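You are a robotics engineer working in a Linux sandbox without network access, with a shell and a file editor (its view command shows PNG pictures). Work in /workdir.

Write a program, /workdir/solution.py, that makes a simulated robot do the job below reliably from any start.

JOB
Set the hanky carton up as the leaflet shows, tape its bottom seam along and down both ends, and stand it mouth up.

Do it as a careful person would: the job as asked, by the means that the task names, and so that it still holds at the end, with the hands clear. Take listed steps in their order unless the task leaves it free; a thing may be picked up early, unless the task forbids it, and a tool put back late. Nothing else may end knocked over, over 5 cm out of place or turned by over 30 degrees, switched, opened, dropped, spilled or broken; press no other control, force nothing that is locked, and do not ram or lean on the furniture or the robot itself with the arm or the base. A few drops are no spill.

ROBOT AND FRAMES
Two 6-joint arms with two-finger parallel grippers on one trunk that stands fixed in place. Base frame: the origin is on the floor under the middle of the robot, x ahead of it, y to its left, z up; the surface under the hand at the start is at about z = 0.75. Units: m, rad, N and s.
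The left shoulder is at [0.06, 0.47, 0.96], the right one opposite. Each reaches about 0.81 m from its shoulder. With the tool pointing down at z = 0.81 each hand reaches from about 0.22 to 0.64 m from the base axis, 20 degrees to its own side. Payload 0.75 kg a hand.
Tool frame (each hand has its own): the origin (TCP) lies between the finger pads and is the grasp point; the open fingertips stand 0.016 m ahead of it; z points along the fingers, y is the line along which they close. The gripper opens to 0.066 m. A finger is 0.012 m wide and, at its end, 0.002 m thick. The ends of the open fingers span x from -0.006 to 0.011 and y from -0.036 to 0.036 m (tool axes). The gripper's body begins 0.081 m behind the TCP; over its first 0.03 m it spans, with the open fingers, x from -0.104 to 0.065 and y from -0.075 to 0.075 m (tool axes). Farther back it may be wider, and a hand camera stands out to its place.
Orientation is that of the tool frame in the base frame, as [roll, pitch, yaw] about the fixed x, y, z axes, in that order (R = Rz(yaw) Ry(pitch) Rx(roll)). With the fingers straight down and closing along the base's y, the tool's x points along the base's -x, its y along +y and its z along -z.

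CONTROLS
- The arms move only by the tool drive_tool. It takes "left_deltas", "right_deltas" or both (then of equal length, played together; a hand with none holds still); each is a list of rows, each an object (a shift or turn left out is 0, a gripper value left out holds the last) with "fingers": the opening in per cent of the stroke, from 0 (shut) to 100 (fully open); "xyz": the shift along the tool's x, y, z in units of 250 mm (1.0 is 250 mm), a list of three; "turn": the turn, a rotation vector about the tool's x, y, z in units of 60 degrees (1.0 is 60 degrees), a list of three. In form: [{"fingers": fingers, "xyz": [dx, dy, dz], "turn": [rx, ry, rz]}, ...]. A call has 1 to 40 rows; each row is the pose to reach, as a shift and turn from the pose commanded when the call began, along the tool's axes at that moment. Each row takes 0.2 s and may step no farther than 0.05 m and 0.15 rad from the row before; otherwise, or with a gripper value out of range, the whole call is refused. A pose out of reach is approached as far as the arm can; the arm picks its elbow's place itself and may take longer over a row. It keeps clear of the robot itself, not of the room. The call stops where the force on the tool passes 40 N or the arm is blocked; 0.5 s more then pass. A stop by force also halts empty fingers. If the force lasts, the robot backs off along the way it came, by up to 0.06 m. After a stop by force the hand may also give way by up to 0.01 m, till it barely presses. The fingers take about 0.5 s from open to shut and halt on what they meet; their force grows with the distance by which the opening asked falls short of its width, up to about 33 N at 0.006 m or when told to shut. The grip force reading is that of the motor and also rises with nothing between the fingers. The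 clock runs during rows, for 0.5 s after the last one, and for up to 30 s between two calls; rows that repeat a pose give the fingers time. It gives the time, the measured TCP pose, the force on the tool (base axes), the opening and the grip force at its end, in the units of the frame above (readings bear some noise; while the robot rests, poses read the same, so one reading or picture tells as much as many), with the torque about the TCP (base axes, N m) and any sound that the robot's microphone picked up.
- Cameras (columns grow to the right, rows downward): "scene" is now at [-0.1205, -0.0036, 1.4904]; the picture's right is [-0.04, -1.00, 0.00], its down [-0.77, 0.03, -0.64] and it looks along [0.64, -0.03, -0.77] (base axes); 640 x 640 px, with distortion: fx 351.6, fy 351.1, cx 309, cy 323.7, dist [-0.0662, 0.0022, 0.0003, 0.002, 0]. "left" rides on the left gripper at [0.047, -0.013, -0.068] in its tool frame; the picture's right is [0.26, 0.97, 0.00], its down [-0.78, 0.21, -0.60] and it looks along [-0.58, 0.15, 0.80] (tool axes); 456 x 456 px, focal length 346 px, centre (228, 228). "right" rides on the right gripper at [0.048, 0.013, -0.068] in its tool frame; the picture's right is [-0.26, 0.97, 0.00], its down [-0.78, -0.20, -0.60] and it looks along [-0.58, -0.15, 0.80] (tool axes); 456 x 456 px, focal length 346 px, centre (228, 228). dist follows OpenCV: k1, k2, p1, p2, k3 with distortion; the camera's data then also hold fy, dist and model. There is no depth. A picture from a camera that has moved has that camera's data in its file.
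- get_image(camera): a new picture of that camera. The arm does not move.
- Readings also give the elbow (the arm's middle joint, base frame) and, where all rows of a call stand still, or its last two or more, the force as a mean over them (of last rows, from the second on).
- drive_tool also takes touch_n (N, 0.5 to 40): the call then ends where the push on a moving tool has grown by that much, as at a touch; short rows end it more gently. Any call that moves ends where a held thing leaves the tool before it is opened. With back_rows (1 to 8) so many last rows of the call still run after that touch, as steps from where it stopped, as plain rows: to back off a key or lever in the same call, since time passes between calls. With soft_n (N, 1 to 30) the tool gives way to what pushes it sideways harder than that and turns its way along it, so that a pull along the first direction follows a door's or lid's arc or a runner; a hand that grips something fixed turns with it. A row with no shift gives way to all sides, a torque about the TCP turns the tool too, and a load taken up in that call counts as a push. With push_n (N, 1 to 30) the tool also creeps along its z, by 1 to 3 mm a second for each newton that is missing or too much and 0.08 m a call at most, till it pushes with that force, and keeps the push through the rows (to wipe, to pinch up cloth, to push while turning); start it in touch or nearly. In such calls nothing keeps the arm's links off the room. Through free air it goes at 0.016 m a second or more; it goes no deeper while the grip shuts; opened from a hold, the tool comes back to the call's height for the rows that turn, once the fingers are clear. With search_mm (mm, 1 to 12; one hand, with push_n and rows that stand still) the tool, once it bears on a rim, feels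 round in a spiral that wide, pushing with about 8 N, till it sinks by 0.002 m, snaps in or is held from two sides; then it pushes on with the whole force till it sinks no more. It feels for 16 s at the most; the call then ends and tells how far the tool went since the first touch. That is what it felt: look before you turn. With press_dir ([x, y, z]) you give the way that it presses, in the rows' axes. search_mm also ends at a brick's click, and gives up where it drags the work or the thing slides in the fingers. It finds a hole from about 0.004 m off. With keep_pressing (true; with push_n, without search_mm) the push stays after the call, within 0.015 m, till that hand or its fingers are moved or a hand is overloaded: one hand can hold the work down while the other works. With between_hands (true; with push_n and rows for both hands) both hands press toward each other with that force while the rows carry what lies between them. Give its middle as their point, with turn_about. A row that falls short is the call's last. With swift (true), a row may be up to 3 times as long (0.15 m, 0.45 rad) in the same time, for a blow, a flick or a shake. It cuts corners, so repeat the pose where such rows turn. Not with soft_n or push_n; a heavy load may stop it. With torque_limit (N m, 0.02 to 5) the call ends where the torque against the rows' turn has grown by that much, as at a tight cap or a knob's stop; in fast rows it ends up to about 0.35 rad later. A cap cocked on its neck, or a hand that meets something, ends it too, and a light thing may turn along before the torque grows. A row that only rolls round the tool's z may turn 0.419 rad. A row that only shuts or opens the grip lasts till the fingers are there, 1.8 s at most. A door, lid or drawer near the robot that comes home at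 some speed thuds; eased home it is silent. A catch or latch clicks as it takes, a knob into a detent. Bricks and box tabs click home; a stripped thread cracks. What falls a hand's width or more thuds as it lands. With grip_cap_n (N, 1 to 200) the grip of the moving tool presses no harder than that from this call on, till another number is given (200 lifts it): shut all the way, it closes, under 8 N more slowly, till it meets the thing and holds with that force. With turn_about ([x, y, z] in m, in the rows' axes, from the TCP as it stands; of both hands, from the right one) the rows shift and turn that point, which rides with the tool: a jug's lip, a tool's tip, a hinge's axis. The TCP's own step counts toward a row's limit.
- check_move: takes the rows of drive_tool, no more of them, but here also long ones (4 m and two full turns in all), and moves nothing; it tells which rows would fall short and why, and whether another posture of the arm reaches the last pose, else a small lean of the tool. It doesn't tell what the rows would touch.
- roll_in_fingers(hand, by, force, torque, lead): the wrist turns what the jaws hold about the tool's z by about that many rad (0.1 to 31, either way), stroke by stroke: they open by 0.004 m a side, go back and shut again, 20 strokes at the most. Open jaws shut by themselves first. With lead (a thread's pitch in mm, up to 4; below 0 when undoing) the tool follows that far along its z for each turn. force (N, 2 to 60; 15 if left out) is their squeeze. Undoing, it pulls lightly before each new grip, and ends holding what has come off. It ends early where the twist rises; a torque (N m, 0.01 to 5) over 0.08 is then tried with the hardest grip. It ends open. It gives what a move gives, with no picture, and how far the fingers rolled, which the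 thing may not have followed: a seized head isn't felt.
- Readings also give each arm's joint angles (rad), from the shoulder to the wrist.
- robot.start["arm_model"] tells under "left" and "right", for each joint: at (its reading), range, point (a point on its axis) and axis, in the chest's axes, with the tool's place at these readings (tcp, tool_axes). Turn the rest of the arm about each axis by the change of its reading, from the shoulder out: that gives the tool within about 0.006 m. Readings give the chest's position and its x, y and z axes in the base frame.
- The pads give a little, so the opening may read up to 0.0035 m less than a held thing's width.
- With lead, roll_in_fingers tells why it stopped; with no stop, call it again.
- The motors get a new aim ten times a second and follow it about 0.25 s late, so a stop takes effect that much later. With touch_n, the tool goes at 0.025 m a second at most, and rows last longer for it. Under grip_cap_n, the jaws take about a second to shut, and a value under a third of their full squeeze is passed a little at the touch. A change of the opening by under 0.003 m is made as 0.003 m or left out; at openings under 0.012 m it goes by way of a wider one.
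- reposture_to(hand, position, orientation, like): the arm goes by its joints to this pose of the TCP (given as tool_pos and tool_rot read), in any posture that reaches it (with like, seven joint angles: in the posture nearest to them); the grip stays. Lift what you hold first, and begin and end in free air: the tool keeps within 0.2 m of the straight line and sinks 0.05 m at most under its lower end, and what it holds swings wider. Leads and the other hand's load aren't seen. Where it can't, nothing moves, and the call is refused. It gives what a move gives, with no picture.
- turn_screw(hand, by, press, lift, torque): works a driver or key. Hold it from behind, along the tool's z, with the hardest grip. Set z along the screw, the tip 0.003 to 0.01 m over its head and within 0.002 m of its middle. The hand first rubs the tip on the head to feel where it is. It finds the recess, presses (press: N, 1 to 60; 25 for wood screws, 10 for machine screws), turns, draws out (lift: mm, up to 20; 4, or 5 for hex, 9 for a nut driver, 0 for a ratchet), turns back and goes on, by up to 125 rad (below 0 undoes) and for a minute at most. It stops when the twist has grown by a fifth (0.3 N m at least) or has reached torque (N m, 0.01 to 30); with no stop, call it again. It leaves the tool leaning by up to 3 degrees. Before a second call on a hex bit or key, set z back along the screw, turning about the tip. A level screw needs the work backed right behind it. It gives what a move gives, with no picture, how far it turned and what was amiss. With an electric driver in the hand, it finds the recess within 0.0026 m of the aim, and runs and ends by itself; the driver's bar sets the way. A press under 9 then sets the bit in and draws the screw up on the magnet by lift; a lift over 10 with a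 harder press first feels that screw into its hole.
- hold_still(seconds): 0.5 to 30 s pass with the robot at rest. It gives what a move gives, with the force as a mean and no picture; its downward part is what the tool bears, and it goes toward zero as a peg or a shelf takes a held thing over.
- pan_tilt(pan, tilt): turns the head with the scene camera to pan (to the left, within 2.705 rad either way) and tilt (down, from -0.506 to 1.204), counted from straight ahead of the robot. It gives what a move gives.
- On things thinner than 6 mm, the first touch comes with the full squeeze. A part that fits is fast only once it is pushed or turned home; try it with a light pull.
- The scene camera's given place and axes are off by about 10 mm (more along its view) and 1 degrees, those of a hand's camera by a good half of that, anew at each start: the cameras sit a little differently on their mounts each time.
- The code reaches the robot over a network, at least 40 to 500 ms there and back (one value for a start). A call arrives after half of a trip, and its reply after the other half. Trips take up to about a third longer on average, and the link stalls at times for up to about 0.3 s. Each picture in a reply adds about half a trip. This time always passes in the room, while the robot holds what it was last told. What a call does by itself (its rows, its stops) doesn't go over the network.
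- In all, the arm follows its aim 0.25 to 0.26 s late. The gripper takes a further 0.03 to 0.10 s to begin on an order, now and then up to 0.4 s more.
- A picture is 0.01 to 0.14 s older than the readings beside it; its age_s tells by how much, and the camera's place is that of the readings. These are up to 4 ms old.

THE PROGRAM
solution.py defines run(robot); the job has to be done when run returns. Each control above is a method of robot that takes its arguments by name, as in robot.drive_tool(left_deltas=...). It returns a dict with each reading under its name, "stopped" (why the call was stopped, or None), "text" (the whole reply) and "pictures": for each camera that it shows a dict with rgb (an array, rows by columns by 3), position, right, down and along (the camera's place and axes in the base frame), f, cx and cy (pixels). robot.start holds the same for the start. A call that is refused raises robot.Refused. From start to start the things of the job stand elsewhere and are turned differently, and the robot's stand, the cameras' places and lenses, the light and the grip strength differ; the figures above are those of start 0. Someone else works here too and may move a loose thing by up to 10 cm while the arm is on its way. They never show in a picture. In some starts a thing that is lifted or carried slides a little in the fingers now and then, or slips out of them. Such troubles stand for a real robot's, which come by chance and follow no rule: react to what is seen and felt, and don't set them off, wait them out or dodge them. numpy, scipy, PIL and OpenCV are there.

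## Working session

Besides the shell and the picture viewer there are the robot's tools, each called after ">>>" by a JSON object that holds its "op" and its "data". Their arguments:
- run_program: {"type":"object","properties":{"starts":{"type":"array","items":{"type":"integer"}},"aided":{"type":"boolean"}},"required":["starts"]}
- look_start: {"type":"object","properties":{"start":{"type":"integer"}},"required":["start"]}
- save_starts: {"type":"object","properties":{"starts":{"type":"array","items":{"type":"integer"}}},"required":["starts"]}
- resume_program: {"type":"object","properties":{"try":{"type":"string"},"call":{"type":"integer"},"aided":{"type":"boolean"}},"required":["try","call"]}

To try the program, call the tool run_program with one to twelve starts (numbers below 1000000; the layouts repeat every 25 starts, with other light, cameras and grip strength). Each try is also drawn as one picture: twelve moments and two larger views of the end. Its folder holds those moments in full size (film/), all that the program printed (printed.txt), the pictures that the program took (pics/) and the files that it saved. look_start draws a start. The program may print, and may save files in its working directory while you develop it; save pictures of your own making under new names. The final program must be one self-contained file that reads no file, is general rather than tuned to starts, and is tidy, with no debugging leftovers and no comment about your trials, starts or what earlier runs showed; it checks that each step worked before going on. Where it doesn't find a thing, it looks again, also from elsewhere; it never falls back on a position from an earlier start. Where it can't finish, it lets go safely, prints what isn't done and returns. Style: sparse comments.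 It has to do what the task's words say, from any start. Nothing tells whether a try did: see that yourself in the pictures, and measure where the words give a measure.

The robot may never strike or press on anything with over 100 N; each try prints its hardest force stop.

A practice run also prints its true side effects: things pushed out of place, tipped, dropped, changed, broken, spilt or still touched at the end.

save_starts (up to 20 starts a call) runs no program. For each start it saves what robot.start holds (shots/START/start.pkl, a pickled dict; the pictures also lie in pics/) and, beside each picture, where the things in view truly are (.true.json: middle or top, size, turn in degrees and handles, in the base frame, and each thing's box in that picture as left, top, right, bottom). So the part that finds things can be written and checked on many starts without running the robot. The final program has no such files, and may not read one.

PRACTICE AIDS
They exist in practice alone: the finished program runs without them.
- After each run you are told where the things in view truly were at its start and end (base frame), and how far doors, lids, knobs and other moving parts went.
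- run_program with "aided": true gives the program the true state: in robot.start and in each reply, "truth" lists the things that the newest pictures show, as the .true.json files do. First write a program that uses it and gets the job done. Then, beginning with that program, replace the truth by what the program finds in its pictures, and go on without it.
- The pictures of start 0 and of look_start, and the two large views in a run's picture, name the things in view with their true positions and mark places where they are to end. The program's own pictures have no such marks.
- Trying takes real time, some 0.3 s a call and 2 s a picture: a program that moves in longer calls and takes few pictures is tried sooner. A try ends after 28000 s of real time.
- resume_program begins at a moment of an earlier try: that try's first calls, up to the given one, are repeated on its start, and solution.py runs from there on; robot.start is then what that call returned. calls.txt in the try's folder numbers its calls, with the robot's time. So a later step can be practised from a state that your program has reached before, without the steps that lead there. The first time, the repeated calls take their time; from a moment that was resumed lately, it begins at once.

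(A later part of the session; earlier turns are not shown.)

```bash
cd /workdir && ls && wc -l f/*.py m/*.py && cat f/00_head.py f/10_rig.py
```

```text
L
S
__pycache__
ba.pkl
ba.py
build.py
chk.py
chk2.py
chk3.py
chk4.py
design.py
dry.py
f
f_old1
fitk.py
fitm.py
gp.py
lib.py
lst.py
m
mk.sh
mock.py
mont.py
ov.py
pics
runs
shots
show.py
solution.py
src
start0
t.py
tl.py
v
vis.py
  224 f/00_head.py
  210 f/10_rig.py
  120 f/50_open.py
  127 f/55_fold.py
  136 f/60_tape.py
   45 f/70_flip.py
  115 f/80_job.py
  124 f/dev.py
    4 m/a.py
   25 m/a_old.py
    3 m/b.py
   25 m/c.py
 1158 total
import itertools
import re

import cv2
import numpy as np
from scipy.sparse import coo_matrix
from scipy.sparse.csgraph import connected_components
from scipy.spatial.transform import Rotation

X, Y, Z = np.eye(3)
HANDS = ('left', 'right')
SIDE = {'left': -1, 'right': 1}
TABLE = 0.75
OPEN = 0.066
TIP = 0.016
LONG, SHORT, HIGH, FLAP = 0.21, 0.14, 0.11, 0.07
LID = TABLE + FLAP + HIGH + 0.003
FLAT_TOP = TABLE + 0.0115
SHOULDER = {'left': np.array([0.06, 0.47, 0.96]), 'right': np.array([0.06, -0.47, 0.96])}
LIMITS = np.array([[-3.05, 3.05], [-1.81, 1.22], [0.2, 3.1], [-3.05, 3.05], [-1.83, 2.19], [-3.05, 3.05]])
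CHAIN = ((2, (0, 0, 0)), (1, (0.06, 0, 0.3)), (1, (0, 0, 0.2)), (2, (0, 0, 0.1)), (1, (0, 0, 0.105)), (2, (0, 0, 0.095)))
STIFFNESS = np.array([80, 110, 110, 52, 100, 11])
FRICTION, SAG = np.radians([[0.1, 0.75, 0.4, 0.22, 0.25, 0.25], [0, -0.37, -0.12, 0, 0, 0]])
rad = np.radians
norm = np.linalg.norm


class Trouble(Exception):
    pass


# ---------------------------------------------------------------- geometry

def unit(v):
    return np.asarray(v, float) / norm(v)


def rot(v):
    return cv2.Rodrigues(np.array(v, float))[0]


def rvec(R):
    return Rotation.from_matrix(R).as_rotvec()


def wrap(a):
    return (a + np.pi) % (2 * np.pi) - np.pi


def heading(a):
    return np.array([np.cos(a), np.sin(a), 0])


def azimuth(v):
    return np.arctan2(v[1], v[0])


def frame(z, x):
    z = unit(z)
    x = unit(x - z * (z @ x))
    return np.array([x, np.cross(z, x), z]).T


def tool(tip, R, point=(0, 0, TIP)):
    return tip - R @ point, R


def stands(old, new, n):
    """Steps from one stand to another; a stand is a middle and a level axis."""
    turn = wrap(azimuth(new[1]) - azimuth(old[1]))
    return [(old[0] + t * (new[0] - old[0]), rot(Z * turn * t) @ old[1]) for t in np.linspace(0, 1, n + 1)[1:]]


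def fk(hand, q):
    p, R, points, axes = SHOULDER[hand], np.eye(3), [], []
    for (axis, link), angle in zip(CHAIN, q):
        a = Z * SIDE[hand] if axis == 2 else Y
        points.append(p)
        axes.append(R @ a)
        R = R @ rot(a * angle)
        p = p + R @ link
    return p, R, np.c_[np.cross(axes, p - np.array(points)), axes].T


def postures(hand, p, R):
    """Both wrist solutions for a tool pose, and the reach that is left."""
    s, upper, crook = SIDE[hand], np.hypot(0.06, 0.3), np.arctan2(0.06, 0.3)
    w = p - 0.2 * R[:, 2] - SHOULDER[hand]
    bend = np.arccos(np.clip((w @ w - upper ** 2 - 0.09) / (0.6 * upper), -1, 1))
    waist = azimuth(w)
    lift = np.arctan2(np.hypot(w[0], w[1]), w[2]) - np.arctan2(0.3 * np.sin(bend), upper + 0.3 * np.cos(bend)) - crook
    M = (rot(Z * waist) @ rot(Y * (lift + bend + crook))).T @ R
    a, b, c = s * np.arctan2(M[1, 2], M[0, 2]), np.arccos(np.clip(M[2, 2], -1, 1)), s * np.arctan2(M[2, 1], -M[2, 0])
    arm = [s * waist, lift, bend + crook]
    return np.array([arm + [a, b, c], arm + [wrap(a + np.pi), -b, wrap(c + np.pi)]]), upper + 0.3 - norm(w)


def ik(hand, p, R, near):
    return min(postures(hand, p, R)[0], key=lambda q: np.abs(wrap(q - near))[3:] @ [3, 1, 1])


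def allowed(q, margin=0.08):
    return np.all(q > LIMITS[:, 0] + margin) and np.all(q < LIMITS[:, 1] - margin)


def between(a, b, step=0.04, turn=0.12, n=None):
    shift, spin = b[0] - a[0], rvec(b[1] @ a[1].T)
    n = n or int(max(1, np.ceil(norm(shift) / step), np.ceil(norm(spin) / turn)))
    return [(a[0] + shift * k / n, rot(spin * k / n) @ a[1]) for k in range(1, n + 1)]


# ---------------------------------------------------------------- cameras

class View:
    """A picture with its camera; R's columns are right, down and along."""

    def __init__(self, data, name, q=None):
        self.name, self.q, self.rgb = name, q, np.asarray(data['rgb'], np.uint8)
        self.K = np.array([[data['f'], 0, data['cx'] - 0.5], [0, data.get('fy', data['f']), data['cy'] - 0.5], [0, 0, 1]])
        self.dist = np.array(data.get('dist', np.zeros(5)), float)
        self.p = self.told_p = np.array(data['position'], float)
        self.R = self.told_R = Rotation.from_matrix(np.array([data[k] for k in ('right', 'down', 'along')]).T).as_matrix()

    def correct(self, error):
        p, R = self.told_p, self.told_R
        if self.q is not None:
            p0, R0, _ = fk(self.name, self.q)
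            p1, R1, _ = fk(self.name, self.q + error[6:])
            p, R = p1 + R1 @ R0.T @ (p - p0), R1 @ R0.T @ R
        self.p, self.R = p + R @ error[:3], R @ rot(error[3:6])
        return self

    def local_rays(self, uv):
        xy = cv2.undistortPoints(np.array(uv, float).reshape(-1, 1, 2), self.K, self.dist)[:, 0]
        rays = np.c_[xy, np.ones(len(xy))]
        return rays / norm(rays, axis=1, keepdims=True)

    def project(self, points):
        d = (np.asarray(points) - self.p) @ self.R
        depth = np.maximum(d[..., 2], 0.4 * norm(d, axis=-1))
        x, y = d[..., 0] / depth, d[..., 1] / depth
        k1, k2, p1, p2, k3 = self.dist
        r = x * x + y * y
        s = 1 + r * (k1 + r * (k2 + r * k3))
        x, y = x * s + 2 * p1 * x * y + p2 * (r + 2 * x * x), y * s + p1 * (r + 2 * y * y) + 2 * p2 * x * y
        uv = np.stack([self.K[0, 0] * x + self.K[0, 2], self.K[1, 1] * y + self.K[1, 2]], -1)
        return np.where((depth == d[..., 2])[..., None], uv, -1e4)


def finger_mask(views):
    """True where a hand's own open fingers don't hide the room."""
    bright = np.percentile([v.rgb.max(2) for v in views], 75, axis=0)
    return cv2.erode((bright > 0.62 * np.median(bright)).astype(np.uint8), np.ones((15, 15)))


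def features(view, mask):
    grey = cv2.GaussianBlur(cv2.cvtColor(view.rgb, cv2.COLOR_RGB2GRAY), (0, 0), 0.6)
    grey = np.clip(grey * (200 / np.percentile(grey, 95)), 0, 255).astype(np.uint8)
    points, codes = cv2.SIFT_create(1500, contrastThreshold=0.015).detectAndCompute(grey, mask)
    if len(points) < 2:
        return np.zeros((0, 3)), None
    return view.local_rays(np.array([k.pt for k in points]) - 0.25), np.sqrt(codes / codes.sum(1, keepdims=True))


def tracks(views):
    """Spots seen in several views: for each sighting its view, its spot and its ray."""
    masks = {h: finger_mask([v for v in views if v.name == h]) for h in HANDS}
    found = [features(v, masks.get(v.name)) for v in views]
    first = np.cumsum([0] + [len(rays) for rays, _ in found])
    links = [np.zeros((2, 0), int)]
    for i, j in itertools.combinations([k for k, f in enumerate(found) if len(f[0]) > 20], 2):
        likeness = found[i][1] @ found[j][1].T
        second, best = np.sqrt(np.maximum(2 - 2 * np.partition(likeness, -2, axis=1)[:, -2:], 0)).T
        a = np.flatnonzero(best < 0.75 * second)
        b = likeness.argmax(1)[a]
        if len(a) >= 12:
            u, w = found[i][0][a], found[j][0][b]
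            _, good = cv2.findEssentialMat(u[:, :2] / u[:, 2:], w[:, :2] / w[:, 2:], np.eye(3), cv2.RANSAC, 0.999, 0.003)
            if good is not None and np.count_nonzero(good) >= 10:
                links.append(np.array([a + first[i], b + first[j]])[:, good.ravel() > 0])
    links = np.hstack(links)
    spot = connected_components(coo_matrix((np.ones(links.shape[1]), links), (first[-1],) * 2), directed=False)[1]
    view = np.repeat(np.arange(len(views)), np.diff(first))
    _, which, count = np.unique(spot * len(views) + view, return_inverse=True, return_counts=True)
    keep = count[which] == 1
    keep &= np.bincount(spot, keep)[spot] >= 3
    return view[keep], np.unique(spot[keep], return_inverse=True)[1], np.vstack([f[0] for f in found])[keep]


def fit_errors(views):
    """Joint offsets and camera mount errors that make all views of the room agree."""
    view, spot, local = tracks(views)
    gather = coo_matrix((np.ones(len(spot)), (spot, np.arange(len(spot))))).tocsr()
    mount = [0.005] * 3 + [0.008] * 3
    spread = np.r_[np.tile(mount + [0.025, 0.005, 0.005, 0.06, 0.035, 0.04], 2), [0.01] * 3 + [0.02] * 3]
    split = lambda x: {'left': x[:12], 'right': x[12:24], 'scene': x[24:]}

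    def misses(x, weight):
        for v in views:
            v.correct(split(x)[v.name])
        eyes = np.array([v.p for v in views])[view]
        rays = np.einsum('nij,nj->ni', np.array([v.R for v in views])[view], local)
        M = (np.eye(3) - rays[:, :, None] * rays[:, None]) * weight[:, None, None]
        A = (gather @ M.reshape(-1, 9)).reshape(-1, 3, 3) + 1e-9 * np.eye(3)
        d = np.linalg.solve(A, (gather @ np.einsum('nij,nj->ni', M, eyes))[..., None])[spot, :, 0] - eyes
        far = np.maximum((d * rays).sum(1), 0.01)
        return 350 * np.cross(rays, d) / far[:, None], far, eyes[:, 2] + d[:, 2] - FLAT_TOP

    x, weight = np.zeros(30), np.ones(len(spot))
    for scale in np.maximum(25 * 0.72 ** np.arange(18), 0.6):
        for _ in range(2):
            e, far, height = misses(x, weight)
            trust = (far > 0.08) / (1 + (e ** 2).sum(1) / scale ** 2) + 1e-6
            weight = trust / np.maximum(far, 0.08) ** 2
        flat = np.abs(height) < 0.007
        flat = flat * trust / (1 + ((height - np.median(np.r_[0, height[flat]])) / 0.0015) ** 2)
        flat /= flat.sum() + 30
        e, *J = [np.r_[m.ravel(), flat @ z] for m, _, z in (misses(x + d, weight) for d in 1e-6 * np.eye(31, 30, -1))]
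        J = (J - e).T / 1e-6
        weighted = J.T * np.r_[np.repeat(trust, 3) / (2 * scale) ** 2, (scale < 3) / 0.0003 ** 2]
        H = weighted @ J + np.diag(spread ** -2)
        x = x - np.linalg.solve(H, weighted @ e + x / spread ** 2)
    agree = np.bincount(view, norm(misses(x, weight)[0], axis=1) < 1, len(views))
    return split(x), agree, split(np.sqrt(np.diag(np.linalg.inv(H))))


# ---------------------------------------------------------------- the robot

SURVEY = {'left': [[0.4, 0.3, 1.4, 0.6, 1.4, 0.3], [0.8, -0.1, 2.2, 1.0, 0.5, 0.1], [0.8, -0.4, 2.3, -0.9, 0.4, 0.6],
                   [0.9, 0.1, 1.4, -1.0, 1.6, -0.2], [1.2, -0.1, 2.0, -1.1, 1.2, -0.9], [1.0, 0.0, 1.6, -0.9, 0.9, -1.9],
                   [0.5, -0.8, 2.3, -0.5, 0.4, -2.4], [0.2, 0.0, 1.4, 0.9, 1.7, -0.4]],
          'right': [[1.1, -0.4, 2.2, -0.4, 0.6, 1.4], [0.9, -0.05, 2.1, -0.3, 0.6, 1.0], [1.0, 0.0, 1.8, -1.1, 0.9, -1.9],
                    [0.2, -0.9, 2.4, 0.0, 0.4, -1.6], [0.3, 0.4, 1.3, 0.6, 1.6, -0.6], [0.7, -0.1, 2.3, 2.1, 0.7, -0.8],
                    [0.5, 0.4, 2.0, 2.3, 1.4, -0.4], [0.1, 0.2, 2.5, 2.1, 1.2, 0.4]]}
PARKED = np.array([0.15, -0.05, 1.45, 0.3, 1.5, 0.0])
EMPTY = (0, np.zeros(3), TIP * Z)


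def displaced(hand, pose, q, offsets):
    p0, R0, _ = fk(hand, q)
    p1, R1, _ = fk(hand, q + offsets)
    return pose[0] + p1 - p0, R1 @ R0.T @ pose[1]


def joint_step(hand, q, shift, spin):
    J = fk(hand, q)[2] * np.c_[[1, 1, 1, 0.2, 0.2, 0.2]]
    return J.T @ np.linalg.solve(J @ J.T + 3e-4 * np.eye(6), np.r_[shift, 0.2 * spin])


def camera_at(hand, eye, target):
    """The tool pose that puts a hand's camera at eye, looking at target, with the fingers above it."""
    s = SIDE[hand]
    lens = frame([-0.58, -0.15 * s, 0.8], X)
    R = frame(np.subtract(target, eye), -Z + 0.3 * unit(SHOULDER[hand] - eye)) @ lens.T
    return eye - R @ [0.047, 0.013 * s, -0.068], R


def reachable(poses, margin=0.012):
    return all(left > margin and any(map(allowed, qs)) for qs, left in (postures(h, *pose) for h, pose in poses.items()))


def thinned(hand, path):
    """Tool poses along a fine joint path, one for each row."""
    poses, out, last = [fk(hand, q)[:2] for q in path], [], 0
    for k in range(1, len(path) - 1):
        a, b = poses[last], poses[k + 1]
        if norm(b[0] - a[0]) > 0.04 or norm(rvec(b[1] @ a[1].T)) > 0.13 or np.abs(path[k + 1] - path[last]).max() > 0.18:
            out.append(poses[k])
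            last = k
    return out + poses[-1:]


class Rig:
    """Both arms, moved and read in true base coordinates."""

    def __init__(self, robot):
        self.robot, self.reply = robot, robot.start
        self.error = {'left': np.zeros(12), 'right': np.zeros(12), 'scene': np.zeros(6)}
        self.sent = {h: self.told(h) for h in HANDS}
        self.aim, self.trim, self.push, self.drag = {}, {}, {}, {}
        self.load = {h: EMPTY for h in HANDS}
        self.heard = []
        self.relax(*HANDS)

    def told(self, hand):
        return np.array(self.reply[hand + '_tool_pos']), Rotation.from_euler('xyz', self.reply[hand + '_tool_rot']).as_matrix()

    def told_joints(self, hand):
        return np.delete(self.reply[hand + '_joint angles'], 2)

    def joints(self, hand):
        return self.told_joints(hand) + self.error[hand][6:]

    def pose(self, hand):
        return displaced(hand, self.told(hand), self.told_joints(hand), self.error[hand][6:])

    def force(self, hand):
        return np.array(self.reply[hand + '_force'])

    def width(self, hand):
        return self.reply[hand + '_width']

    def look(self, camera):
        data = self.robot.get_image(camera=camera)['pictures'][camera]
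        return View(data, camera, self.told_joints(camera) if camera in HANDS else None).correct(self.error[camera])

    def wait(self, seconds):
        self.reply = self.robot.hold_still(seconds=seconds)

    def drive(self, paths, grip=None, push=None, **options):
        """Plays a list of poses for each hand while its push changes to the given force."""
        n, told = max(map(len, paths.values())), {}
        for h, path in paths.items():
            forces = np.linspace(self.push[h], (push or {}).get(h, np.zeros(3)), n + 1)[1:]
            last, told[h], self.push[h] = ik(h, *self.aim[h], self.joints(h)), [self.sent[h]], forces[-1]
            for pose, force in zip(path + path[-1:] * (n - len(path)), forces):
                q = ik(h, *pose, last)
                self.drag[h] = np.clip(self.drag[h] + wrap(q - last) / 0.006, -1, 1)
                self.trim[h] = self.trim[h] * np.exp(-norm(fk(h, last)[0] - pose[0]) / 0.05)
                weight, middle, nose = self.load[h]
                wrench = np.r_[force + weight * Z, np.cross(pose[1] @ nose, force) + np.cross(pose[1] @ middle, weight * Z)]
                lead = self.trim[h] + SAG + FRICTION * self.drag[h] + wrench @ fk(h, q)[2] / STIFFNESS
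                told[h].append(displaced(h, pose, q, lead - self.error[h][6:]))
                last = q
        rows = {h: [] for h in paths}
        for k in range(n):
            parts = max(len(between(*told[h][k:k + 2], 0.048, 0.145)) for h in paths)
            for h in paths:
                rows[h] += between(*told[h][k:k + 2], n=parts)
        for k in range(0, len(next(iter(rows.values()))), 40):
            self.send({h: r[k:k + 40] for h, r in rows.items()}, grip, options)
        self.aim.update({h: path[-1] for h, path in paths.items()})

    def send(self, rows, grip, options):
        deltas = {}
        for h, poses in rows.items():
            p0, R0 = self.sent[h]
            width = grip.get(h) if isinstance(grip, dict) else grip
            fingers = {} if width is None else {'fingers': float(np.clip(100 * width / OPEN, 0, 100))}
            deltas[h + '_deltas'] = [{'xyz': ((p - p0) @ R0 / 0.25).tolist(), 'turn': (rvec(R0.T @ R) / rad(60)).tolist(), **fingers}
                                     for p, R in poses]
        self.reply = self.robot.drive_tool(**deltas, **options)
        text = self.reply['text']
        self.heard += re.findall(r'\w+', ' '.join(re.findall('heard: (.*)', text)))
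        self.sent.update({h: poses[-1] for h, poses in rows.items()})
        if self.reply['stopped'] or 'out of reach' in text:
            self.sent.update({h: self.told(h) for h in rows})
            self.relax(*rows)
            raise Trouble(self.reply['stopped'] or 'a pose is out of reach')

    def move(self, ways, grip=None, step=0.04, passes=0, **options):
        """Straight moves through the given poses, the hands in step; the soft joints' lag is trimmed out, except along a push."""
        ways = {h: [self.aim[h]] + (w if isinstance(w, list) else [w]) for h, w in ways.items()}
        paths = {h: [] for h in ways}
        for k in range(max(map(len, ways.values())) - 1):
            legs = {h: (w[min(k, len(w) - 1)], w[min(k + 1, len(w) - 1)]) for h, w in ways.items()}
            n = max(len(between(*leg, step)) for leg in legs.values())
            for h, leg in legs.items():
                paths[h] += between(*leg, n=n)
        for _ in range(passes + 1):
            self.drive(paths, grip, **options)
            worst = 0
            for h in ways:
                (p, R), force = self.pose(h), self.push[h]
                lag = self.aim[h][0] - p
                lag -= force * (lag @ force) / (force @ force + 1e-6)
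                change = joint_step(h, self.joints(h), lag, rvec(self.aim[h][1] @ R.T))
                self.drag[h] = np.clip(self.drag[h] + change / 0.01, -1, 1)
                self.trim[h], worst = np.clip(self.trim[h] + 0.7 * change, -0.05, 0.05), max(worst, norm(lag))
            if worst < 0.002:
                break
            paths = {h: [self.aim[h]] for h in ways}

    def by(self, hand, shift):
        return self.aim[hand][0] + shift, self.aim[hand][1]

    def relax(self, *hands):
        for h in hands:
            self.aim[h], self.push[h] = self.pose(h), np.zeros(3)
            self.trim[h], self.drag[h] = np.zeros((2, 6))

    def grip(self, hand, width, **options):
        self.reply = self.robot.drive_tool(**{hand + '_deltas': [{'fingers': 100 * width / OPEN}]}, **options)
        return self.width(hand)

    def posture(self, hand, pose, bend=None):
        """The joints for a pose that are nearest to the present ones; bend picks the wrist's side."""
        now = self.joints(hand)
        return min(postures(hand, *pose)[0], key=lambda q: np.abs(q - now)[3:] @ [2.5, 1, 0.7] + 20 * (not allowed(q))
                   + 10 * (bend is not None and bend * q[4] < 0))

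    def swing(self, goals, grip=None, via=None):
        """Free moves to postures or poses: the wrist goes by its joints, the tool along a line through the via points."""
        paths, ends = {}, {}
        for h, goal in goals.items():
            start = ik(h, *self.aim[h], self.joints(h))
            ends[h] = self.posture(h, goal) if isinstance(goal, tuple) else np.array(goal, float)
            line = np.array([self.aim[h][0], *(via or {}).get(h, []), fk(h, ends[h])[0]])
            gone = np.r_[0, np.cumsum(norm(np.diff(line, axis=0), axis=1) + 1e-6)]
            q, fine = start, [start]
            for t in np.linspace(0, 1, 161)[1:-1]:
                q = np.r_[q[:3], (start + t * (ends[h] - start))[3:]]
                for _ in range(2):
                    p, _, J = fk(h, q)
                    J = J[:3, :3]
                    q[:3] += J.T @ np.linalg.solve(J @ J.T + 1e-4 * np.eye(3), [np.interp(t * gone[-1], gone, c) for c in line.T] - p)
                fine.append(q)
            paths[h], self.trim[h] = thinned(h, fine + [ends[h]]), np.zeros(6)
        self.drive(paths, grip)
        for h, q in ends.items():
            if np.abs(self.joints(h) - q).max() > 0.6 or norm(self.pose(h)[0] - paths[h][-1][0]) > 0.04:
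                self.reposture(h, q)

    def reposture(self, hand, q):
        told = q - self.error[hand][6:]
        p, R, _ = fk(hand, told)
        self.reply = self.robot.reposture_to(hand=hand, position=p.tolist(), like=np.insert(told, 2, 0).tolist(),
                                             orientation=Rotation.from_matrix(R).as_euler('xyz').tolist())
        self.sent[hand], self.aim[hand], self.trim[hand] = (p, R), fk(hand, q)[:2], np.zeros(6)

    def park(self, *hands):
        self.swing({h: PARKED for h in hands}, via={h: [np.r_[self.aim[h][0][:2], max(1.06, self.aim[h][0][2])]] for h in hands})

    def calibrate(self):
        self.reply = self.robot.pan_tilt(pan=-0.1, tilt=0.9)
        views = []
        for left, right in zip(*SURVEY.values()):
            self.swing({'left': left, 'right': right}, OPEN)
            views += [self.look(h) for h in HANDS]
        self.park(*HANDS)
        views.append(self.look('scene'))
        self.error, agree, doubt = fit_errors(views)
        self.relax(*HANDS)
        return views
```

```bash
cd /workdir && cat f/50_open.py f/55_fold.py
```

```text
# ---------------------------------------------------------------- the flat carton

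FINGER_EDGE = (-0.0045, 0, 0.012)


def fence(point, outward, tilt):
    """Both open fingertips side by side against an edge that faces outward."""
    return tool(point, frame(-Z - outward * np.tan(rad(tilt)), outward), FINGER_EDGE)


def at_edges(centre, axis, span, heights, tilts=(14, 14)):
    return {h: fence(centre + SIDE[h] * axis * span / 2 + Z * z, SIDE[h] * axis, t) for h, z, t in zip(HANDS, heights, tilts)}


def squeeze(rig, poses, force, **options):
    """Moves both hands while they press toward each other; gives the distance between them."""
    line = unit(np.subtract(*[p + R @ FINGER_EDGE for p, R in poses.values()]))
    rig.move(poses, push={h: SIDE[h] * force * line for h in HANDS}, **options)
    return norm(np.subtract(*[p + R @ FINGER_EDGE for p, R in map(rig.pose, HANDS)]))


def catch_edges(rig, centre, axis, span):
    """Feels for the table, then closes in just above it, as upright as the reach allows; gives the heights and tilts."""
    tilts = [next((t for t in (4, 9) if reachable({h: at_edges(centre, axis, span, (0, 0), (t, t))[h]}, 0.008)), 14) for h in HANDS]

    def poses(gap, heights):
        return at_edges(centre, axis, span + 2 * gap, heights, tilts)

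    rig.move(poses(0.022, (0.02, 0.02)), passes=1)
    rig.move(poses(0.022, (0.003, 0.003)), step=0.004, push={h: -3 * Z for h in HANDS})
    floor = np.array([(p + R @ FINGER_EDGE)[2] - TABLE for p, R in map(rig.pose, HANDS)])
    if floor.max() > 0.011:
        raise Trouble('a finger came down on the carton')
    for gap, up in ((0.026, 0.014), (0.018, 0.006), (0.011, 0.003), (0.005, 0.0015)):
        rig.move(poses(gap, floor + up), step=0.005)
    squeeze(rig, poses(-0.001, floor + 0.001), 1, step=0.004)
    if squeeze(rig, poses(-0.001, floor + 0.001), 4) < span - 0.014:
        raise Trouble("the fingers missed the carton's edges")
    return floor, tilts


def turn_flat(rig, old, new, span):
    floor, tilts = catch_edges(rig, *old, span)
    for stand in [old] + stands(old, new, int(2 + abs(wrap(azimuth(new[1]) - azimuth(old[1]))) / 0.25)):
        squeeze(rig, at_edges(*stand, span, floor + 0.006), 5 if span > 0.3 else 3, step=0.012)
    squeeze(rig, at_edges(*new, span, floor + 0.005), 0)
    rig.move(at_edges(*new, span + 0.025, (0.018, 0.018)))
    rig.move(at_edges(*new, span + 0.025, (0.07, 0.07)))


def askew(axis):
    return wrap(azimuth(axis) + np.pi / 2)


def in_reach(point, axis, span):
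    return all(reachable(at_edges(point, axis, span + 0.04, (z, z)), 0.008) for z in (0.005, 0.07))


def can_open(centre, u):
    return abs(askew(u)) < rad(42) and in_reach(centre, u, LONG + SHORT)


def plan_turn(centre, u, goal):
    """The hold on two opposite edges of the flat carton that turns it best toward lying crosswise: old stand, new stand, span."""
    plans = []
    for edge, span, shifts in ((u, LONG + SHORT, (0, 0.06)), (np.cross(Z, u), HIGH + 2 * FLAP, (0.02, 0.055, 0.1))):
        axis = edge * np.sign(-edge[1])
        for shift in shifts:
            offset = -shift * np.cross(Z, axis)
            if abs(askew(axis)) > rad(65) or not in_reach(centre + offset, axis, span):
                continue
            most = np.clip(askew(axis) - askew(u), -rad(55), rad(55)) - askew(axis)
            for turn in most * np.linspace(1, 0.1, 10):
                R = rot(Z * turn)
                if in_reach(goal + R @ offset, R @ axis, span):
                    plans.append((abs(askew(R @ u)) + 2 * shift, (centre + offset, axis), (goal + R @ offset, R @ axis), span))
                    break
    return min(plans, key=lambda plan: plan[0])[1:] if plans else None


def rake_flat(rig, centre, u, goal):
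    """One hand pushes the edge that faces away from the goal."""
    v = np.cross(Z, u)
    edges = [(centre + s * half * a, s * a) for a, half in ((u, (LONG + SHORT) / 2), (v, HIGH / 2 + FLAP)) for s in (1, -1)]
    for edge, outward in sorted(edges, key=lambda e: e[1] @ (goal - centre))[:2]:
        hand, way = HANDS[int(edge[1] < 0)], min(outward @ (centre - goal), 0.09)
        poses = [fence(edge + d * outward + z * Z, outward, -8) for d, z in ((0.016, 0.07), (0.016, 0.02), (0.014, 0.007), (-way, 0.005), (0.012 - way, 0.07))]
        if way > 0.02 and all(reachable({hand: pose}, 0.004) for pose in poses):
            rig.swing({hand: poses[0]}, OPEN, {hand: [poses[0][0] + 0.06 * Z - 0.06 * X]})
            rig.move({hand: poses[1]}, passes=1)
            rig.move({hand: poses[2:4]}, step=0.008)
            return rig.move({hand: poses[4]})
    raise Trouble('the flat carton is out of reach')


def open_tube(rig, old, new):
    """Squeezes the two folds together until the tube is bent past square, so that it springs back to square."""
    centre, u = new
    span = LONG + SHORT

    def tube(angle, slope, tilts):
        across = np.sqrt(LONG ** 2 + SHORT ** 2 + 2 * LONG * SHORT * np.cos(rad(angle)))
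        rise = np.arcsin(SHORT * np.sin(rad(angle)) / across) - rad(slope)
        left = 0.015 + LONG * np.sin(rad(slope))
        return at_edges(centre, u, across * np.cos(rise), (left, left + across * np.sin(rise)), tilts)

    squeeze(rig, at_edges(*old, span, *catch_edges(rig, *old, span)), 8)
    squeeze(rig, at_edges(*old, span, (0.025, 0.028), (10, 10)), 9, step=0.006)
    for stand in [old] + stands(old, new, int(1 + abs(wrap(azimuth(u) - azimuth(old[1]))) / 0.2 + norm(centre - old[0]) / 0.1)):
        across = squeeze(rig, at_edges(*stand, span, (0.07, 0.08), (14, 12)), 10, step=0.015)
    for tilts, force in (((18, 12), 13), ((22, 12), 16), ((27, 12), 17), ((30, 12), 19), ((30, 16), 21), ((30, 19), 21), ((30, 22), 21)):
        if across > span - 0.008:
            across = squeeze(rig, at_edges(*new, span, (0.075, 0.08), tilts), force)
    for step in ((45, 17, (28, 16)), (60, 21, (28, 19)), (75, 26, (30, 21)), (95, 33, (36, 21)), (115, 39, (43, 21)), (134, 42, (50, 21))):
        squeeze(rig, tube(*step), 13, step=0.008)
    for angle, slope, tilts, force in ((122, 32, (50, 28), 7), (110, 20, (50, 36), 4), (98, 8, (48, 42), 2)):
        squeeze(rig, tube(angle, slope, tilts), force, step=0.01)
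    rig.move({h: rig.by(h, SIDE[h] * 0.05 * u + 0.02 * Z) for h in HANDS}, step=0.015)


# ---------------------------------------------------------------- standing it up and folding

def on_flap(centre, u, back=0):
    v = np.cross(Z, u)
    R = frame(v * np.cos(rad(38)) - u * np.sin(rad(38)), u)
    return centre - (HIGH / 2 + FLAP - 0.022) * v + 0.03 * u + (SHORT / 2 + 0.0015) * Z - back * R[:, 2], R


def before_flap(rig, centre, u):
    pose = on_flap(centre, u, 0.06)
    rig.swing({'right': rig.posture('right', pose, -1)}, 0.05, {'right': [pose[0] + 0.06 * u - 0.02 * np.cross(Z, u) + 0.1 * Z]})


def stand_up(rig, centre, u, place, along):
    """Pinches the lying tube's upper bottom flap and stands the tube on its top flaps."""
    (p, R), v = on_flap(centre, u), np.cross(Z, u)
    reach = p - centre
    rig.move({'right': (p, R)}, step=0.02, passes=1)
    rig.grip('right', 0)
    rig.move({'right': (p + 0.05 * Z, R)})
    turn = np.array([along, -Z, np.cross(Z, along)]).T @ np.array([u, v, Z])
    end = place + (HIGH / 2 + FLAP) * Z + turn @ reach
    R = rot(along * rad(-4)) @ turn @ R
    end = end + 0.004 * np.cross(Z, along)
    high = (end + 0.04 * Z, R)
    rig.swing({'right': rig.posture('right', high, 1)}, via={'right': [p + 0.13 * Z, (p + end) / 2 + 0.11 * Z]})
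    rig.move({'right': (end + 0.015 * Z, R)})
    rig.move({'right': (end, R)}, step=0.008)


def on_short(hand, place, u, angle, r):
    """The point of a short flap that is bent by angle, r from its crease."""
    out = SIDE[hand] * u
    return place + out * (LONG / 2 + 0.003 - r * np.sin(rad(angle))) + Z * (FLAP + HIGH - 0.003 + r * np.cos(rad(angle)))


def fold_short(rig, hand, place, u):
    """Bends a short flap in, next to the wall that the other hand holds, so that the tube stays square."""
    out, v, other = SIDE[hand] * u, np.cross(Z, u), HANDS[hand == 'left']

    def pose(angle, lean, yaw, r, aside):
        R = frame(v * np.sin(rad(yaw)) - out * np.cos(rad(yaw)) - Z * np.tan(rad(lean)), -Z)
        return tool(on_short(hand, place, u, angle, r) + aside * v, R, (0.004, 0, TIP))

    start = pose(-35, 30, 22, 0.062, 0.05)
    rig.swing({hand: start}, 0, {hand: [start[0] + 0.02 * out + 0.08 * Z]})
    rig.move({hand: pose(-12, 30, 22, 0.055, 0.05)}, passes=1)
    for *k, force in ((12, 30, 22, 0.055, 0.048, 3), (30, 32, 22, 0.054, 0.048, 4), (50, 36, 22, 0.052, 0.045, 3),
                      (80, 44, 16, 0.048, 0.035, 1), (110, 50, 4, 0.042, 0.02, 0)):
        rig.move({hand: pose(*k), other: rig.aim[other]}, step=0.01, push={other: force * out})
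    rig.move({hand: [pose(70, 50, 0, 0.05, 0.015), pose(20, 50, 0, 0.1, 0.015)]}, step=0.025)


def crease_shorts(rig, place, u):
    """Bends both short flaps far in and holds them there, so that they spring back no farther than level."""
    v = np.cross(Z, u)

    def poses(angle, r, lean=0):
        return {h: tool(on_short(h, place, u, angle, r) + 0.01 * v, frame(-Z - SIDE[h] * u * np.tan(rad(lean)), -v)) for h in HANDS}

    rig.swing(poses(10, 0.085, 25), 0)
    rig.move(poses(35, 0.058, 15), passes=1)
    for k in ((70, 0.05, 5), (105, 0.04), (130, 0.034)):
        rig.move(poses(*k), step=0.012)
    for k, force in (((145, 0.03), 2), ((152, 0.029), 5)):
        rig.move(poses(*k), step=0.006, push={h: SIDE[h] * force * u for h in HANDS})
    rig.wait(2.5)
    rig.move(poses(125, 0.032), step=0.01)
    rig.move({h: [poses(70, 0.045)[h], poses(25, 0.09, 20)[h]] for h in HANDS}, step=0.02)


def hold_back(rig, hand, place, u):
    v = np.cross(Z, u)
    R = rot(u * rad(-4)) @ frame(-Z * np.cos(rad(38)) - SIDE[hand] * u * np.sin(rad(38)), SIDE[hand] * u)
    p = place + SIDE[hand] * 0.04 * u + (SHORT / 2 + 0.005) * v + (2 * FLAP + HIGH - 0.022) * Z
    rig.move({hand: (p + 0.05 * Z + SIDE[hand] * 0.02 * u, R)}, 0.05)
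    rig.move({hand: (p, R)}, step=0.02, passes=1)
    rig.grip(hand, 0)


def let_go(rig, hand, u):
    rig.grip(hand, 0.03)
    rig.relax(hand)
    rig.move({hand: [rig.by(hand, 0.05 * Z + SIDE[hand] * 0.04 * u), rig.by(hand, 0.07 * Z + SIDE[hand] * 0.12 * u)]})


def carry(rig, hand, old, new):
    """Slides the pinched carton from one stand to another; a stand is its middle and its long axis."""
    p, R = rig.aim[hand]
    turn = rot(Z * wrap(np.arctan2(new[1][1], new[1][0]) - np.arctan2(old[1][1], old[1][0])))
    end = (new[0] + turn @ (p - old[0]), turn @ R)
    rig.move({hand: [(p + 0.008 * Z, R), (end[0] + 0.008 * Z, end[1]), end]}, step=0.015, passes=1)


def fold_long(rig, place, u):
    """Pushes both long flaps down, each always square to its face and harder where it sticks."""
    v = np.cross(Z, u)
    ahead = {'left': unit(u - 0.4 * v), 'right': unit(v - u)}
    crease = {h: place - SIDE[h] * v * (SHORT / 2 + 0.011) + Z * (FLAP + HIGH + 0.002) for h in HANDS}

    def ray(h, angle):
        return Z * np.cos(rad(angle)) + SIDE[h] * v * np.sin(rad(angle))

    def pose(h, angle, r, lead=0, back=0):
        tip = crease[h] + r * ray(h, angle) + lead * ray(h, angle + 90) - back * ahead[h]
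        return tool(tip, frame(ahead[h] * np.cos(rad(50)) - Z * np.sin(rad(50)), -Z))

    def bent(h):
        p, R = rig.pose(h)
        d = p + TIP * R[:, 2] - crease[h]
        return np.degrees(np.arctan2(SIDE[h] * v @ d, d[2]))

    rig.swing({h: pose(h, -18, 0.11, back=0.03) for h in HANDS}, 0.012)
    rig.move({h: pose(h, -25, 0.058) for h in HANDS}, passes=1)
    rig.move({h: pose(h, 0, 0.056) for h in HANDS}, step=0.01, push={h: 3 * ray(h, 90) for h in HANDS})
    angles, force = {h: bent(h) for h in HANDS}, {h: 4 for h in HANDS}
    while min(angles.values()) < 76 and max(force.values()) < 11:
        rig.move({h: pose(h, min(a, 76) + 4, 0.055 - 0.00008 * a, 0.011) for h, a in angles.items()}, step=0.008,
                 push={h: force[h] * ray(h, a + 90) for h, a in angles.items()})
        for h in HANDS:
            force[h] += 2 * (angles[h] < 76 and bent(h) < angles[h] + 5)
            angles[h] = bent(h)
    rig.move({h: [pose(h, a - 45, 0.05), pose(h, a - 70, 0.09, back=0.04)] for h, a in angles.items()}, step=0.02)
    if min(angles.values()) < 76:
        raise Trouble('the long flaps jam on the short ones')
```

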